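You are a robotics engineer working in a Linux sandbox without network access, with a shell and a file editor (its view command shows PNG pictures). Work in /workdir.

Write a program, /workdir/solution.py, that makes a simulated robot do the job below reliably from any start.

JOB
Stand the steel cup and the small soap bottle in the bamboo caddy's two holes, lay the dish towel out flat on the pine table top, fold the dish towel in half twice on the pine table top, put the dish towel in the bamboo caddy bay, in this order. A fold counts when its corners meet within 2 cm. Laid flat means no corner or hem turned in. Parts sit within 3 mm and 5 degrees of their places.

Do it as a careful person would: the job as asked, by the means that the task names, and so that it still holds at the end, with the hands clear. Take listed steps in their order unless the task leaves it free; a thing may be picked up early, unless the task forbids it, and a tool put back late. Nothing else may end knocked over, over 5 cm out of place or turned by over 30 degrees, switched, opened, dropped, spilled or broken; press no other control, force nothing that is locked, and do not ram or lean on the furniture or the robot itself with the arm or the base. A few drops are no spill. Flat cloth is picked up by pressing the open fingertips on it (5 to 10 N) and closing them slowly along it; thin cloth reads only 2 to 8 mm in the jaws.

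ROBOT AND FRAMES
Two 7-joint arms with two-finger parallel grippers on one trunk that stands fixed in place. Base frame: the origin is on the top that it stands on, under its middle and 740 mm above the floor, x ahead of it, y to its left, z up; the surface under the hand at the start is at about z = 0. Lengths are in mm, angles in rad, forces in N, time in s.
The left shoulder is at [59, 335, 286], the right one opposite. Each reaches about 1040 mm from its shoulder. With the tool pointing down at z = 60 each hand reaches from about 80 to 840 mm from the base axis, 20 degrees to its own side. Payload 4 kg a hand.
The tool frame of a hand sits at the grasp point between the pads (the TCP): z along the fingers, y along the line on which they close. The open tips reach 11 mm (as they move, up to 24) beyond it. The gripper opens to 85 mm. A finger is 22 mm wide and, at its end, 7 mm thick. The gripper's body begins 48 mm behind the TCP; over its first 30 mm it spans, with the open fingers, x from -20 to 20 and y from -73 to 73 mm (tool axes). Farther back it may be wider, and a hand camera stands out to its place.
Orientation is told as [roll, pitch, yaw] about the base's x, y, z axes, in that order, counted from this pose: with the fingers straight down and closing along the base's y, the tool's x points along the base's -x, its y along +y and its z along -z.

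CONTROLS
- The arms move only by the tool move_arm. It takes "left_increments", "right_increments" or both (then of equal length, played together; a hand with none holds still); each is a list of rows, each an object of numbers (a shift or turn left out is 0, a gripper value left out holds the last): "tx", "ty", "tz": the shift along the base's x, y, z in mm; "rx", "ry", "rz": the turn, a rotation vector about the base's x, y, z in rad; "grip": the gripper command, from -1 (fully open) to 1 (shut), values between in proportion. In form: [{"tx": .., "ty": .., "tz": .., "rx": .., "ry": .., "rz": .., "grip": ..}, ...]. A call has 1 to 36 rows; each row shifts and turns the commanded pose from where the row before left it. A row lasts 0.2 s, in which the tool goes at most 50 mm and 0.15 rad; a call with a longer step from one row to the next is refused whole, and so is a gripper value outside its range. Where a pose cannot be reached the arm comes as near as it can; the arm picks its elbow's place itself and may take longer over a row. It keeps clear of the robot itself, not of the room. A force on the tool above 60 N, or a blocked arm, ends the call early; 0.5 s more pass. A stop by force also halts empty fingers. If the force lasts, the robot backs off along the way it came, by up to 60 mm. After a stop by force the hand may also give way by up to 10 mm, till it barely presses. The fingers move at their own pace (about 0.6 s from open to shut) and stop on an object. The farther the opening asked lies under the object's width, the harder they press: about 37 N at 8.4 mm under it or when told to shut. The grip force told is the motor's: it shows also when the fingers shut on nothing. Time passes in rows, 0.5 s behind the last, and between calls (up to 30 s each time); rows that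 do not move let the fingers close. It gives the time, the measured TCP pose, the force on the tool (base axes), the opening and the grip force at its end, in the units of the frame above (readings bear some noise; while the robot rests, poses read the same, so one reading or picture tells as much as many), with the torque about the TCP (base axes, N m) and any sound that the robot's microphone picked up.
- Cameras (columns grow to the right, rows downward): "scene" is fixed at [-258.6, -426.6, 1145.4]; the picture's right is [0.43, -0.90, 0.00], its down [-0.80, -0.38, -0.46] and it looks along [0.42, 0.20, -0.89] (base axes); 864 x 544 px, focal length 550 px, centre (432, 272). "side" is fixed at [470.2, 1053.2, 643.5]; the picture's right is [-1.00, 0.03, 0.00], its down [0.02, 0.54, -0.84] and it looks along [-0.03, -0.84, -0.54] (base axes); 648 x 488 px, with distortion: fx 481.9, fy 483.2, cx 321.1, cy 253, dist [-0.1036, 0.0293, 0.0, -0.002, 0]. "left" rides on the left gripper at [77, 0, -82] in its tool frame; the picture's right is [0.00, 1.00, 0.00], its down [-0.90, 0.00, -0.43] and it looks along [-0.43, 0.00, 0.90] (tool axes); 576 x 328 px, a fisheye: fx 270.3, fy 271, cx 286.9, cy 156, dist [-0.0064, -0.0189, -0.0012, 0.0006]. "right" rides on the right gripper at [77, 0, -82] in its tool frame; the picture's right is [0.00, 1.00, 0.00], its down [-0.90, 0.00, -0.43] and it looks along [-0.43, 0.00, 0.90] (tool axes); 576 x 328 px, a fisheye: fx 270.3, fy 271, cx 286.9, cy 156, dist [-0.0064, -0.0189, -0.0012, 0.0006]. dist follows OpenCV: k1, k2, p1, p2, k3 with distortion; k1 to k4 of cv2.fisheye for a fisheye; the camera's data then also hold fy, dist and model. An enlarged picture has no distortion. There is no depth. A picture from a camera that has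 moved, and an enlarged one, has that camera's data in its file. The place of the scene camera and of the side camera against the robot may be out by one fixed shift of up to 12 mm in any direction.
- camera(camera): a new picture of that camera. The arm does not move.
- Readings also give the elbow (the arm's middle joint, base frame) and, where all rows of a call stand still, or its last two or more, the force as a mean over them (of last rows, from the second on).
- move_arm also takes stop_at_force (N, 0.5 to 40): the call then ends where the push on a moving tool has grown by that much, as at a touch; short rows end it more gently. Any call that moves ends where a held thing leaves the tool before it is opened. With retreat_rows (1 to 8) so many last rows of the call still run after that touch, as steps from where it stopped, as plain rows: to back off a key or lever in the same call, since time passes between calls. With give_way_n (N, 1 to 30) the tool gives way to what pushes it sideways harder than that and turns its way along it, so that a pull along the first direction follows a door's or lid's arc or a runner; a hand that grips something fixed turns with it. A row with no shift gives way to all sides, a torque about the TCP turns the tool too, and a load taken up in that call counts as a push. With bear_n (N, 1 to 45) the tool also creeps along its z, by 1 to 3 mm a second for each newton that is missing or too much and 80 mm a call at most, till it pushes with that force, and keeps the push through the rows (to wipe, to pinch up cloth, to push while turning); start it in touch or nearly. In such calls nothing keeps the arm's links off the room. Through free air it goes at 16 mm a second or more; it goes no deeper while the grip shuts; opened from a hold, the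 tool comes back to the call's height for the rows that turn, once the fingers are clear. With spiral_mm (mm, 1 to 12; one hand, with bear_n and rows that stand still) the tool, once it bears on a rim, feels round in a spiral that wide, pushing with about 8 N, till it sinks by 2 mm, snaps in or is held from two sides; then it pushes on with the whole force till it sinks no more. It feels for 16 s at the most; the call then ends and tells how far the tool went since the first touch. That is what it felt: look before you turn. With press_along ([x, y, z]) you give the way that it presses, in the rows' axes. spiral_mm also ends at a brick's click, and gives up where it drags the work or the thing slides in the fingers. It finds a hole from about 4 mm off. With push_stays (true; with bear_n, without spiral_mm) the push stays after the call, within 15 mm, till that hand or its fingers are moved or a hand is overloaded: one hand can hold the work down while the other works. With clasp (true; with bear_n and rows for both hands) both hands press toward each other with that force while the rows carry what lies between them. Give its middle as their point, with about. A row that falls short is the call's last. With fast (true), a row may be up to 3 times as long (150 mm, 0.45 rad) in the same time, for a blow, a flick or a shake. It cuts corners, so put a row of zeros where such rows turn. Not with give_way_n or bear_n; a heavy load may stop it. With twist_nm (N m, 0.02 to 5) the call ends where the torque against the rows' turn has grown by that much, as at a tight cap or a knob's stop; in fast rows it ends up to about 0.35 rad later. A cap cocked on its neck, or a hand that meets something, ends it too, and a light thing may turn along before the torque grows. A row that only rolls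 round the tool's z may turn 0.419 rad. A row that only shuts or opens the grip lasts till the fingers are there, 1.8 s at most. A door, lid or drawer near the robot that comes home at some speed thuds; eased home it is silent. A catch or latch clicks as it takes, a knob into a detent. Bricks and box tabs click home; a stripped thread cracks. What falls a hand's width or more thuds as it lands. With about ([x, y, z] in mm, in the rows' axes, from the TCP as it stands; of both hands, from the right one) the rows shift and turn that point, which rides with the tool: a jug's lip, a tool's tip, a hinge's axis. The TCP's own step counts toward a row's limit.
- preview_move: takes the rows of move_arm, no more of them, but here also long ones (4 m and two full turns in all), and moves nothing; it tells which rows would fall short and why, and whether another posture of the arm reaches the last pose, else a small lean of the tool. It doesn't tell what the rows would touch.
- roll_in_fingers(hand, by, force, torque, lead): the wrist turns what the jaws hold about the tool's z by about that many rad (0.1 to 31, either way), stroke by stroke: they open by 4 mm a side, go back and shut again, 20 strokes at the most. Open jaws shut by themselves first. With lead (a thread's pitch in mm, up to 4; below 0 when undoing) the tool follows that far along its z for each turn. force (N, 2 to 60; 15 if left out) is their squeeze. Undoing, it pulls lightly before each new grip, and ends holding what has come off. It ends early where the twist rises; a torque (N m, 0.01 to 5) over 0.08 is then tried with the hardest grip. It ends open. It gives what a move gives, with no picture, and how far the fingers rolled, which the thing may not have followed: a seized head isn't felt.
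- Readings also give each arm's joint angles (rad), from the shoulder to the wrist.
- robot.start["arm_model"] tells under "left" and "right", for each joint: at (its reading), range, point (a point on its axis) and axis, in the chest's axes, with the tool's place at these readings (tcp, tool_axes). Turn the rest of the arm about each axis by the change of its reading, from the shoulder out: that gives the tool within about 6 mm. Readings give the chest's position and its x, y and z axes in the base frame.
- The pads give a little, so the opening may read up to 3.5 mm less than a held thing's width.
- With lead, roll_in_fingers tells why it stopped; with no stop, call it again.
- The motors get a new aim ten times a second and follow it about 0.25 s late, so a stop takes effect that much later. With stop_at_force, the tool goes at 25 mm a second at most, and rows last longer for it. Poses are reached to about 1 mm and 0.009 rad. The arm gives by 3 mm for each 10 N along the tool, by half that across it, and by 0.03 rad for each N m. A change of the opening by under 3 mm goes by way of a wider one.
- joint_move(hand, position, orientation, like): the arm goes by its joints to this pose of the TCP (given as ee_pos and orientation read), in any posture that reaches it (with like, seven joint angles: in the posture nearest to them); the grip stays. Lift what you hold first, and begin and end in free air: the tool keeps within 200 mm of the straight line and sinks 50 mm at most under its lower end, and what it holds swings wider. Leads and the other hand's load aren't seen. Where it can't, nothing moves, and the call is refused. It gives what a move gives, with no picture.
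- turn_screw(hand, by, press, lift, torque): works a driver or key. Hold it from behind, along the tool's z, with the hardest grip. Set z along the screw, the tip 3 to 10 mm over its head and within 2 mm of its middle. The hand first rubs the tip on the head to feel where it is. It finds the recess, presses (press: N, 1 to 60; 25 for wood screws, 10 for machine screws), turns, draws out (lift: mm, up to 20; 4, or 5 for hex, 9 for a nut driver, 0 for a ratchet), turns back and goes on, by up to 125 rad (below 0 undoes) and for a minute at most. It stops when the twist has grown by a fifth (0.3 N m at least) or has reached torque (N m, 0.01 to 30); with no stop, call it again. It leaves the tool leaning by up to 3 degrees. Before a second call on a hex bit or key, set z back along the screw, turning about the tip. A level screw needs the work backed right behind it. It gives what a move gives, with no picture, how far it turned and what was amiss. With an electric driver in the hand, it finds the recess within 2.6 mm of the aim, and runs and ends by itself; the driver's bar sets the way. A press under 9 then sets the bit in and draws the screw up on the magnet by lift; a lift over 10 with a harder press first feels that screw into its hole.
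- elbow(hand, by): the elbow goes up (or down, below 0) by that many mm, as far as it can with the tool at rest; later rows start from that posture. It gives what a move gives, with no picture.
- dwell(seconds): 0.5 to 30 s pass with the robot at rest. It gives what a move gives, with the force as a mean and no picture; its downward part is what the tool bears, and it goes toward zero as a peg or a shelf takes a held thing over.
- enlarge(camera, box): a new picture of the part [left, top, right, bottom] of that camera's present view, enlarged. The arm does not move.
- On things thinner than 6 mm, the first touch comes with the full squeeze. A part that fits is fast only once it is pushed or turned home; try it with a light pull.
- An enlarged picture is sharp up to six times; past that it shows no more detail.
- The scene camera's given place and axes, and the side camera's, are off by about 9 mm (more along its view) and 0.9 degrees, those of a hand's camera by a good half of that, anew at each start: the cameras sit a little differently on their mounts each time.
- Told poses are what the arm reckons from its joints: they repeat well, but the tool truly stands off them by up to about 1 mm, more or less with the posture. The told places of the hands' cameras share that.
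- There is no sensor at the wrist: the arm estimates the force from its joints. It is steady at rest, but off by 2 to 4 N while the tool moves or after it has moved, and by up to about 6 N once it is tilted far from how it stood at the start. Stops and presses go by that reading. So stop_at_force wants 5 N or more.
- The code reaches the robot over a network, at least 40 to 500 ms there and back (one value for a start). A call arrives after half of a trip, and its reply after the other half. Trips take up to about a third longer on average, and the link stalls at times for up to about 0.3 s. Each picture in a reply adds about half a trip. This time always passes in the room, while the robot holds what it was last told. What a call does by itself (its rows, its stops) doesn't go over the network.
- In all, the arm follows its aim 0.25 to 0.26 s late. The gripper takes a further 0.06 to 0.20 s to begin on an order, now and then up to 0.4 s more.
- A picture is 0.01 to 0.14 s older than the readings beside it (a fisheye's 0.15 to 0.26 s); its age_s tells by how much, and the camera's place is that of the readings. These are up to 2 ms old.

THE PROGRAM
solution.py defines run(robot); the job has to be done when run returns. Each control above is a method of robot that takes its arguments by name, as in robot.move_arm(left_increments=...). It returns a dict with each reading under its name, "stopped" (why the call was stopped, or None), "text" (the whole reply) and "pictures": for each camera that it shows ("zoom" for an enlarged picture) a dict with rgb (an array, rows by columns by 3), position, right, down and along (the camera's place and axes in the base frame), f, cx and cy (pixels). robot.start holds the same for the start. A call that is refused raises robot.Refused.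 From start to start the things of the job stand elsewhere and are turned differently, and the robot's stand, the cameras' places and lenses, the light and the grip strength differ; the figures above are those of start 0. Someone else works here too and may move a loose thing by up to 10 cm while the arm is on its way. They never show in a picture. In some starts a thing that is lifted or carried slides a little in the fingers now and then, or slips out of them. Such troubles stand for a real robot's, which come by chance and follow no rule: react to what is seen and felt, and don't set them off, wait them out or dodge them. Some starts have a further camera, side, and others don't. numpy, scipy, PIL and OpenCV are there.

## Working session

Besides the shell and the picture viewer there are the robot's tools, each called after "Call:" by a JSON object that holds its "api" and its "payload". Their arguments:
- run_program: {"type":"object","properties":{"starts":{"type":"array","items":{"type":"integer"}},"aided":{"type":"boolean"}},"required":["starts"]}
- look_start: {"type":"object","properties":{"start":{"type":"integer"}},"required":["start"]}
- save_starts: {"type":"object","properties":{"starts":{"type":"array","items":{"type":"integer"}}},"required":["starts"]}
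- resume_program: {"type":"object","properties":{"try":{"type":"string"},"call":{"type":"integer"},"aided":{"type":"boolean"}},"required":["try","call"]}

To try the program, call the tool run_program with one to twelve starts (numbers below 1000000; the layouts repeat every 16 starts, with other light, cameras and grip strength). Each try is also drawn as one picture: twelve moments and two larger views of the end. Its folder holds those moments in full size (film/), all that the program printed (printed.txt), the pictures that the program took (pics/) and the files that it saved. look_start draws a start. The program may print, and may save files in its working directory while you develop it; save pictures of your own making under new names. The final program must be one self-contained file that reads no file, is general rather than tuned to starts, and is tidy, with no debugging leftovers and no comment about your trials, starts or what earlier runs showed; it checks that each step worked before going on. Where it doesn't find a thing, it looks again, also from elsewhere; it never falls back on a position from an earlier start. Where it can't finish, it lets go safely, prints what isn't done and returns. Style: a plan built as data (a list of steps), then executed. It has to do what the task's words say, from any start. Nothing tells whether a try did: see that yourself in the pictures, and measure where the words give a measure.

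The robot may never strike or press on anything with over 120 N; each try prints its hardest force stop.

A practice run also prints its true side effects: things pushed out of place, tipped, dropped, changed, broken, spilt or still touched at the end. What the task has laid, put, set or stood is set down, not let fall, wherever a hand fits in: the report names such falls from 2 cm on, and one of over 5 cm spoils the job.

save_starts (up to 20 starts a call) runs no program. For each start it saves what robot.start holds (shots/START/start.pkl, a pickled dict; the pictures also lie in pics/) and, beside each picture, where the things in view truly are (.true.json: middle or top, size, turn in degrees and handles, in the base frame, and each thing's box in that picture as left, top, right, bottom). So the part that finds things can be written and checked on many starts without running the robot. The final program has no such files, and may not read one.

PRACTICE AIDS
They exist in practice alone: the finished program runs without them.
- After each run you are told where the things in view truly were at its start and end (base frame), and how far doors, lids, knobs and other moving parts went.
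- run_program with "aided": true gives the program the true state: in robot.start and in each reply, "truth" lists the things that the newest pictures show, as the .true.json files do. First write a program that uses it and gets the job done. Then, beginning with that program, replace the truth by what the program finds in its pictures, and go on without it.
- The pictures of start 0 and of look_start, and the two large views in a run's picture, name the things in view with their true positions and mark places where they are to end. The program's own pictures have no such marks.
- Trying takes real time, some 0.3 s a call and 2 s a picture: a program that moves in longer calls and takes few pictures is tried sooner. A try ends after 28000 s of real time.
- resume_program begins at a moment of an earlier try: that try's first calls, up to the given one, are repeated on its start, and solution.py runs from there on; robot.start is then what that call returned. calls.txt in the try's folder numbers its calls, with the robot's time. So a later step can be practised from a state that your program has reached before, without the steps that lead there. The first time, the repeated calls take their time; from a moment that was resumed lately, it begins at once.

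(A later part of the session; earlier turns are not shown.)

View /workdir/tmp/a.png

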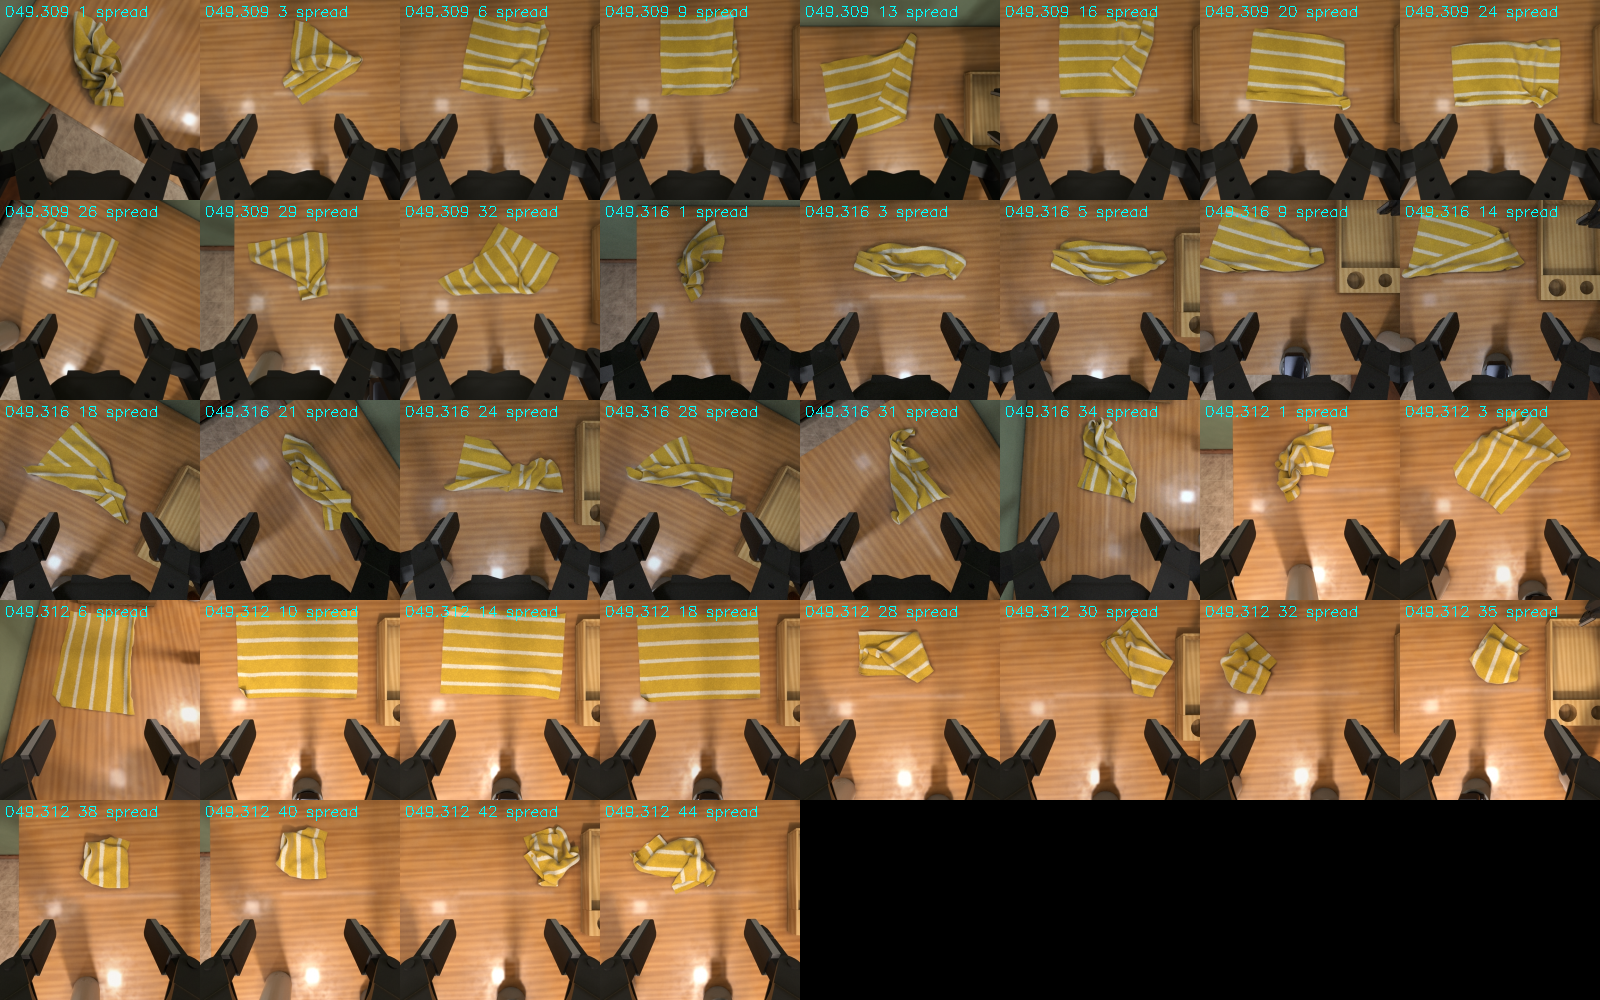

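```bash
cd /workdir; for f in runs/04[345]_start*/notes.txt; do awk -v n=${f:5:3}.${f:14:3} '/^\{/{v=$0} /^gap/{g=$2} /^grip2/{G=g;on=1} /^== (packet|fold2)/{if(on){for(i=1;i<=NF;i++) if($i=="ALL") a=$(i+1); print n,G,a,v} on=0}' $f; done | sed "s/'//g; s/depth=//g; s/gap=//g; s/step=//g; s/follow=//g" | cut -c1-130; cat dev/e40.py | head -40
```

```text
043.224 [6.4] 30 {iron: 1, inset2: 76, bite3: Bite(48, 56, 3, 1), tilt3: 0.4}
043.225 [2.9] 40 {iron: 0, inset2: 76, bite3: Bite(48, 56, 3, 1), tilt3: 0.4}
043.226 [3.2] 16 {iron: 0, inset2: 62, bite3: Bite(36, 44, 3, 1), tilt3: 0.4}
043.227 [3.9] 21 {iron: 0, inset2: 76, bite3: Bite(36, 44, 3, 1), tilt3: 0.0}
043.228 [6.5] 74 {iron: 1, inset2: 62, bite3: Bite(36, 44, 3, 1), tilt3: 0.0}
043.229 [4.4] 38 {iron: 1, inset2: 76, bite3: Bite(36, 44, 3, 1), tilt3: 0.4}
043.230 [3.9] 28 {iron: 1, inset2: 76, bite3: Bite(48, 56, 3, 1), tilt3: 0.4}
043.232 [6.5] 21 {iron: 1, inset2: 76, bite3: Bite(48, 56, 3, 1), tilt3: 0.4}
043.233 [4.1] 18 {iron: 1, inset2: 76, bite3: Bite(36, 44, 3, 1), tilt3: 0.0}
043.234 [5.1] 18 {iron: 0, inset2: 62, bite3: Bite(48, 56, 3, 1), tilt3: 0.0}
043.236 [6.4] 28 {iron: 1, inset2: 76, bite3: Bite(36, 44, 3, 1), tilt3: 0.0}
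043.238 [4.5] 21 {iron: 1, inset2: 62, bite3: Bite(48, 56, 3, 1), tilt3: 0.4}
044.240 [6.5] 24 {inset2: 72, bite3: Bite(42, 50, 3, 1), off3: 18, drift: 0}
044.241 [4.4] 58 {inset2: 72, bite3: Bite(42, 50, 3, 1), off3: 18, drift: 15}
044.243 [5.7] 33 {inset2: 62, bite3: Bite(42, 50, 3, 1), off3: 0, drift: 0}
044.244 [6.8] 31 {inset2: 72, bite3: Bite(50, 58, 3, 1), off3: 0, drift: 15}
044.246 [8.0] 12 {inset2: 62, bite3: Bite(50, 58, 3, 1), off3: 18, drift: 0}
044.248 [6.5] 42 {inset2: 62, bite3: Bite(50, 58, 3, 1), off3: 0, drift: 15}
044.250 [6.6] 40 {inset2: 72, bite3: Bite(42, 50, 3, 1), off3: 0, drift: 15}
044.252 [10.8] 186 {inset2: 72, bite3: Bite(42, 50, 3, 1), off3: 18, drift: 0}
044.254 [5.2] 29 {inset2: 72, bite3: Bite(50, 58, 3, 1), off3: 18, drift: 15}
045.256 [6.7] 13 {inset2: 66, bite2: Bite(51, 59, 4.5, 1), face: -1}
045.257 [2.0] 204 {inset2: 58, bite2: Bite(51, 59, 4.5, 1), face: -1}
045.258 [4.8] 15 {inset2: 58, bite2: Bite(51, 59, 4.5, 1), face: 1}
045.259 [2.3] 31 {inset2: 58, bite2: Bite(51, 59, 4.5, 1), face: 1}
045.261 [3.6] 54 {inset2: 66, bite2: Bite(50, 58, 3, 1), face: 1}
045.262 [4.3] 13 {inset2: 58, bite2: Bite(50, 58, 3, 1), face: -1}
045.264 [6.5] 20 {inset2: 66, bite2: Bite(51, 59, 4.5, 1), face: 1}
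045.266 [3.6] 30 {inset2: 66, bite2: Bite(51, 59, 4.5, 1), face: 1}
045.268 [2.4] 213 {inset2: 66, bite2: Bite(51, 59, 4.5, 1), face: 1}
045.270 [5.7] 12 {inset2: 66, bite2: Bite(50, 58, 3, 1), face: 1}
045.272 [3.5] 17 {inset2: 58, bite2: Bite(50, 58, 3, 1), face: 1}
class Over(BaseException): pass
CAP=640
BITES=dict(a=(Bite(50,58,8,1),9),b=(Bite(36,46,8,1),9),c=(Bite(50,58,11,1),14),d=(Bite(62,72,9,1),12),e=(Bite(36,48,12,1),14))
def limit(t):
    d=G['d']; t._s=t.survey
    def survey(*a):
        if d.t>CAP: raise Over
        return t._s(*a)
    t.survey=survey
def pick():
    k=G['ch'](*BITES); V.update(bite3=BITES[k][0],bear3=BITES[k][1]); return k
def trial(hands):
    hand='right'; b=hands.body; cloth=hands.survey(); k=pick(); watch('before',cloth)
    middle,_,_,out=cloth.box(); hands.park('left',130)
    def path(p): return [p.closing(0,25).shifted(at(12*out,0),0),p.closing(0,60).shifted(at(45*out,0),0),p.closing(0,30).shifted(at(60*out,0),0),p.closing(0,10).shifted(at(66*out,0),0)]
    plan=hands.plan(hand,((p,path(p)) for p in pinches(hand,cloth.edge_at(middle,out),-out,V['bite3'],SQUARE)))
    if not plan: raise Trouble('no trial plan')
    hands.set_on(*plan,doubting=False); hands.close(plan[0],force=V['bear3']); note('variant',k); watch('under',hand)
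    b.move({hand:path(plan[0])},stride=12,rest=1); watch('rim',hand)
    hands.spot=middle+60*out
    hands.release([hand],[hand],(V['bite3'].depth+10)*out,11); watch('after',hands.survey())
def topple(porter,vessel):
    b,site,hand=porter.body,porter.site,'right'; rnd=b.random
    place=site.places[vessel]; b.target=vessel.name
    hold=porter.holds(vessel,0.,lambda h:h.taking(place))[0][1]
    with porter.handling(hold,place):
        porter.grasp(hold,place,hold.taking(place)[2:]); porter.lift(vessel.grip_height+30)
        P=b.pose(hand); s=G['ch'](1,-1)
        b.move_somehow([{hand:[[Pose(P.p,P.R@turn([0,a*t,0]))] for a in (.9,.7) for t in (s,-s)]}]); b.set_gap([hand],85); b.call('dwell',seconds=2)
def truth(tag):
    G['d'].camera(camera='scene'); note(tag,int(G['d'].t),[(G['d'].th[n]['centre'],G['d'].th[n].get('tilt'),G['d'].th[n].get('yaw')) for n in('steel brush cup','small soap bottle')])
def vessel_tests(d,b,site):
    porter=Porter(site); worked(site.survey) or worked(site.survey)
    for n in range(20):
        vessel=(CUP,CUP,BOTTLE)[n%3]
        if d.t>CAP-90: return
        if vessel in site.places: worked(lambda:topple(porter,vessel)); truth('TOPPLED '+vessel.name)
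        for k in range(3):
            def up():
                fallen=site.locate(vessel); note('located',fallen and np.round(np.r_[fallen],2),int(d.t))
```

```bash
cd /workdir; grep -i -H "drift" runs/049_start*/notes.txt | cut -c6-100 | head -20; sed -n 40,80p dev/e40.py; grep -H -E "^(spine|grip1|== strip|== fold1)" runs/04[79]_start*/notes.txt | cut -c6-150 | grep -v grip1 | head -50
```

```text
049_start304/notes.txt:drift 0 bear2 7
049_start305/notes.txt:drift 0 bear2 7
049_start305/notes.txt:drift -0.12 bear2 7
049_start306/notes.txt:drift 0.12 bear2 11
049_start307/notes.txt:drift 0 bear2 7
049_start310/notes.txt:drift -0.12 bear2 7
049_start312/notes.txt:drift -0.12 bear2 7
049_start313/notes.txt:drift 0.12 bear2 7
049_start318/notes.txt:drift -0.12 bear2 7
                fallen=site.locate(vessel); note('located',fallen and np.round(np.r_[fallen],2),int(d.t))
                if fallen: porter.stand_up(vessel,*fallen)
            if vessel not in site.places and d.t<CAP-40: worked(up); truth('UP')
        if vessel not in site.places: return
        v=fit_vessel(site.eyes.look_round('right',site.places[vessel],300),vessel,site.places[vessel],24); note('seen',v); site.note_vessel(vessel,v)
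def run(robot):
    d,b,site=begin(robot); ch=G['ch']
    try:
        if int(robot.start['pictures']['left']['rgb'].sum())%4==0: note('VESSELS'); return vessel_tests(d,b,site)
        fake(site); hands=ClothHands(site); limit(hands); spreader,folder,stower=Spreader(hands),Folder(hands),Stower(hands); site.inspect_caddy=lambda:None; V.update(keep=False)
        while True:
            try:
                spreader.spread(); V.update(drift=ch(0,.12,-.12),over2=8,bear2=ch(7,11)); note('drift',V['drift'],'bear2',V['bear2'])
                folder.once(); folder.meets(strip_misfit); c=own()
                if max(dist(c[0],c[1]),dist(c[2],c[3]))>35: continue
                folder.twice(); folder.meets(packet_misfit)
                for n in range(3):
                    if ALL()>50 or not fills(hands.survey(),210,155,40) or hands.cloth.middle()[1]<site.caddy.middle[1]+290: break
                    trial(hands)
                if ALL()<60:
                    watch('before',hands.survey()); k=pick(); i=ch('A','B'); V['into']=INTO[i]; note('variant',k,i); stower.stow(); stower.lies_in_bay()
            except Trouble as t: note('TROUBLE',t); worked(hands.let_go)
    except Over: note('END')
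    finally: d.save()
047_start290/notes.txt:spine [-6.3 -9.1 -7.5]
047_start290/notes.txt:== strip #25 @143 332 463 208 1|467 201 19|455 -210 6|460 -208 1 o 0.5 top 19 P 20 7 ALL 418 A0.53 box[424. 153.] mis0.31
047_start290/notes.txt:== strip #38 @196 444 368 -350 10|369 -357 24|362 -381 10|364 -385 17 o 0.25 top 45 P 16 8 ALL 36 A0.27 box[217. 168.] mis
047_start290/notes.txt:spine [-7.5 -8.2 -7.2]
047_start290/notes.txt:== strip #51 @285 646 491 -220 1|458 -210 1|456 201 9|459 193 3 o 0.52 top 19 P 34 10 ALL 423 A0.54 box[425. 162.] mis1.42
047_start290/notes.txt:spine [7.4 7.  6.3]
047_start290/notes.txt:== strip #62 @357 801 456 -205 6|456 -198 1|464 216 3|456 210 13 o 0.5 top 18 P 9 14 ALL 421 A0.53 box[424. 154.] mis2.07
047_start291/notes.txt:spine [ -7.8  -9.  -12.3]
047_start291/notes.txt:== strip #27 @155 337 464 232 1|457 228 9|456 -187 6|461 -186 1 o 0.51 top 18 P 11 7 ALL 419 A0.54 box[426. 155.] mis0.62
047_start291/notes.txt:== strip #40 @212 448 353 -275 7|351 -275 9|358 -269 10|360 -285 15 o 0.23 top 54 P 3 17 ALL 17 A0.25 box[201. 166.] misin
047_start291/notes.txt:spine [ -5.9 -13.6 -10.9]
047_start292/notes.txt:spine [ -6.3  -8.9 -11.3]
047_start292/notes.txt:== strip #27 @170 418 468 334 1|459 333 12|454 -81 5|459 -76 1 o 0.5 top 19 P 14 8 ALL 415 A0.53 box[425. 154.] mis0.44
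047_start292/notes.txt:== strip #40 @228 551 308 -190 7|304 -187 10|316 -150 13|322 -153 17 o 0.24 top 53 P 6 8 ALL 41 A0.26 box[216. 164.] misin
047_start294/notes.txt:spine [-7.  -7.9 -7.3]
047_start294/notes.txt:== strip #27 @153 367 460 232 1|465 226 17|455 -186 3|460 -182 1 o 0.5 top 17 P 18 7 ALL 418 A0.53 box[422. 155.] mis0.62
047_start294/notes.txt:== strip #40 @207 487 348 -274 7|350 -274 12|362 -250 11|363 -283 15 o 0.23 top 51 P 5 33 ALL 33 A0.26 box[215. 165.] misi
047_start296/notes.txt:spine [-7.4 -7.7 -8.5]
047_start296/notes.txt:== strip #28 @158 325 464 227 1|465 222 17|456 -190 5|460 -184 3 o 0.51 top 17 P 17 7 ALL 417 A0.53 box[425. 154.] mis0.47
047_start296/notes.txt:== strip #30 @167 341 464 227 1|465 222 17|456 -190 5|460 -185 3 o 0.51 top 17 P 17 7 ALL 417 A0.53 box[426. 154.] mis0.48
047_start296/notes.txt:== strip #32 @174 352 464 227 1|465 222 17|456 -190 5|460 -185 3 o 0.51 top 17 P 17 7 ALL 417 A0.53 box[424. 154.] mis0.50
047_start296/notes.txt:== strip #34 @181 364 464 227 1|465 222 17|456 -190 5|460 -185 3 o 0.51 top 17 P 17 7 ALL 417 A0.53 box[425. 156.] mis0.64
047_start296/notes.txt:== strip #36 @188 375 464 227 1|464 221 17|456 -190 4|460 -185 2 o 0.51 top 17 P 17 7 ALL 417 A0.53 box[426. 153.] mis0.31
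047_start296/notes.txt:== strip #38 @195 386 464 227 1|464 221 17|456 -190 4|460 -185 3 o 0.51 top 17 P 17 6 ALL 417 A0.53 box[426. 153.] mis0.31
047_start296/notes.txt:== strip #40 @202 398 464 227 1|464 221 17|456 -190 5|460 -185 3 o 0.51 top 17 P 17 7 ALL 417 A0.53 box[426. 153.] mis0.31
047_start296/notes.txt:== strip #42 @209 409 464 227 1|464 221 17|456 -190 4|460 -185 3 o 0.5 top 17 P 17 6 ALL 417 A0.53 box[424. 153.] mis0.31
047_start296/notes.txt:== strip #44 @216 420 463 227 1|464 221 17|456 -191 4|460 -186 3 o 0.5 top 17 P 17 6 ALL 418 A0.53 box[427. 154.] mis0.45
047_start296/notes.txt:== strip #46 @223 431 463 227 1|464 221 17|456 -191 4|460 -186 3 o 0.5 top 17 P 17 6 ALL 418 A0.53 box[428. 154.] mis0.50
047_start296/notes.txt:== strip #48 @230 442 463 227 1|464 221 17|456 -191 4|460 -186 2 o 0.5 top 17 P 17 7 ALL 418 A0.53 box[428. 154.] mis0.48
047_start296/notes.txt:== strip #54 @248 471 463 226 1|459 222 11|449 222 12|455 44 6 o 0.28 top 26 P 11 178 ALL 182 A0.29 box[244. 171.] misinf
047_start297/notes.txt:spine [-7.4 -7.8 -5.3]
047_start297/notes.txt:== strip #55 @403 883 452 207 8|451 202 12|465 -211 1|488 -206 3 o 0.53 top 15 P 6 24 ALL 418 A0.51 box[424. 152.] mis2.07
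047_start298/notes.txt:spine [-5.9 -4.5 -5.1]
047_start298/notes.txt:== strip #21 @116 278 465 234 1|458 228 10|455 -186 3|458 -183 1 o 0.5 top 18 P 13 5 ALL 420 A0.52 box[418. 152.] mis0.23
047_start298/notes.txt:== strip #38 @191 446 386 -275 7|378 -292 9|369 -285 10|367 -296 14 o 0.2 top 60 P 19 12 ALL 29 A0.22 box[180. 171.] misin
047_start298/notes.txt:spine [ -6.6  -5.9 -10.7]
047_start298/notes.txt:== strip #51 @283 679 473 -190 1|467 -151 2|457 219 7|464 224 6 o 0.48 top 33 P 39 9 ALL 414 A0.49 box[416. 149.] mis1.63
047_start300/notes.txt:spine [-5.9  4.9  4. ]
047_start300/notes.txt:== strip #25 @120 267 438 324 1|491 309 11|501 -101 1|443 -90 1 o 0.57 top 38 P 56 59 ALL 430 A0.59 box[424. 171.] mis2.56
047_start300/notes.txt:spine [-6.7 -7.5 -8. ]
047_start300/notes.txt:== strip #38 @197 432 462 333 1|466 320 19|454 -76 1|459 -62 6 o 0.5 top 22 P 23 16 ALL 409 A0.51 box[422. 153.] mis0.31
047_start300/notes.txt:== strip #51 @249 525 366 -162 7|367 -164 15|369 -151 22|366 -184 14 o 0.23 top 40 P 8 34 ALL 34 A0.26 box[213. 168.] misi
049_start304/notes.txt:spine [-6.2 -7.5 -8.6]
049_start304/notes.txt:== strip #15 @106 242 460 235 1|467 223 20|455 -183 4|457 -180 1 o 0.51 top 20 P 24 5 ALL 418 A0.52 box[417. 154.] mis0.46
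049_start305/notes.txt:spine [-8.  -9.6 -9.3]
049_start305/notes.txt:== strip #15 @101 220 463 215 1|466 204 18|455 -206 6|457 -202 1 o 0.5 top 18 P 20 7 ALL 421 A0.53 box[427. 154.] mis1.93
049_start305/notes.txt:spine [ -7.7 -11.5  -7.5]
049_start305/notes.txt:== strip #49 @281 606 466 -210 1|462 -202 1|457 208 17|462 202 12 o 0.5 top 20 P 9 9 ALL 418 A0.53 box[426. 154.] mis0.44
049_start306/notes.txt:spine [-6.9 -8.2 -9.7]
049_start306/notes.txt:== strip #15 @103 231 463 210 1|461 207 16|456 -208 5|461 -205 3 o 0.51 top 19 P 15 6 ALL 418 A0.53 box[422. 154.] mis0.42
```

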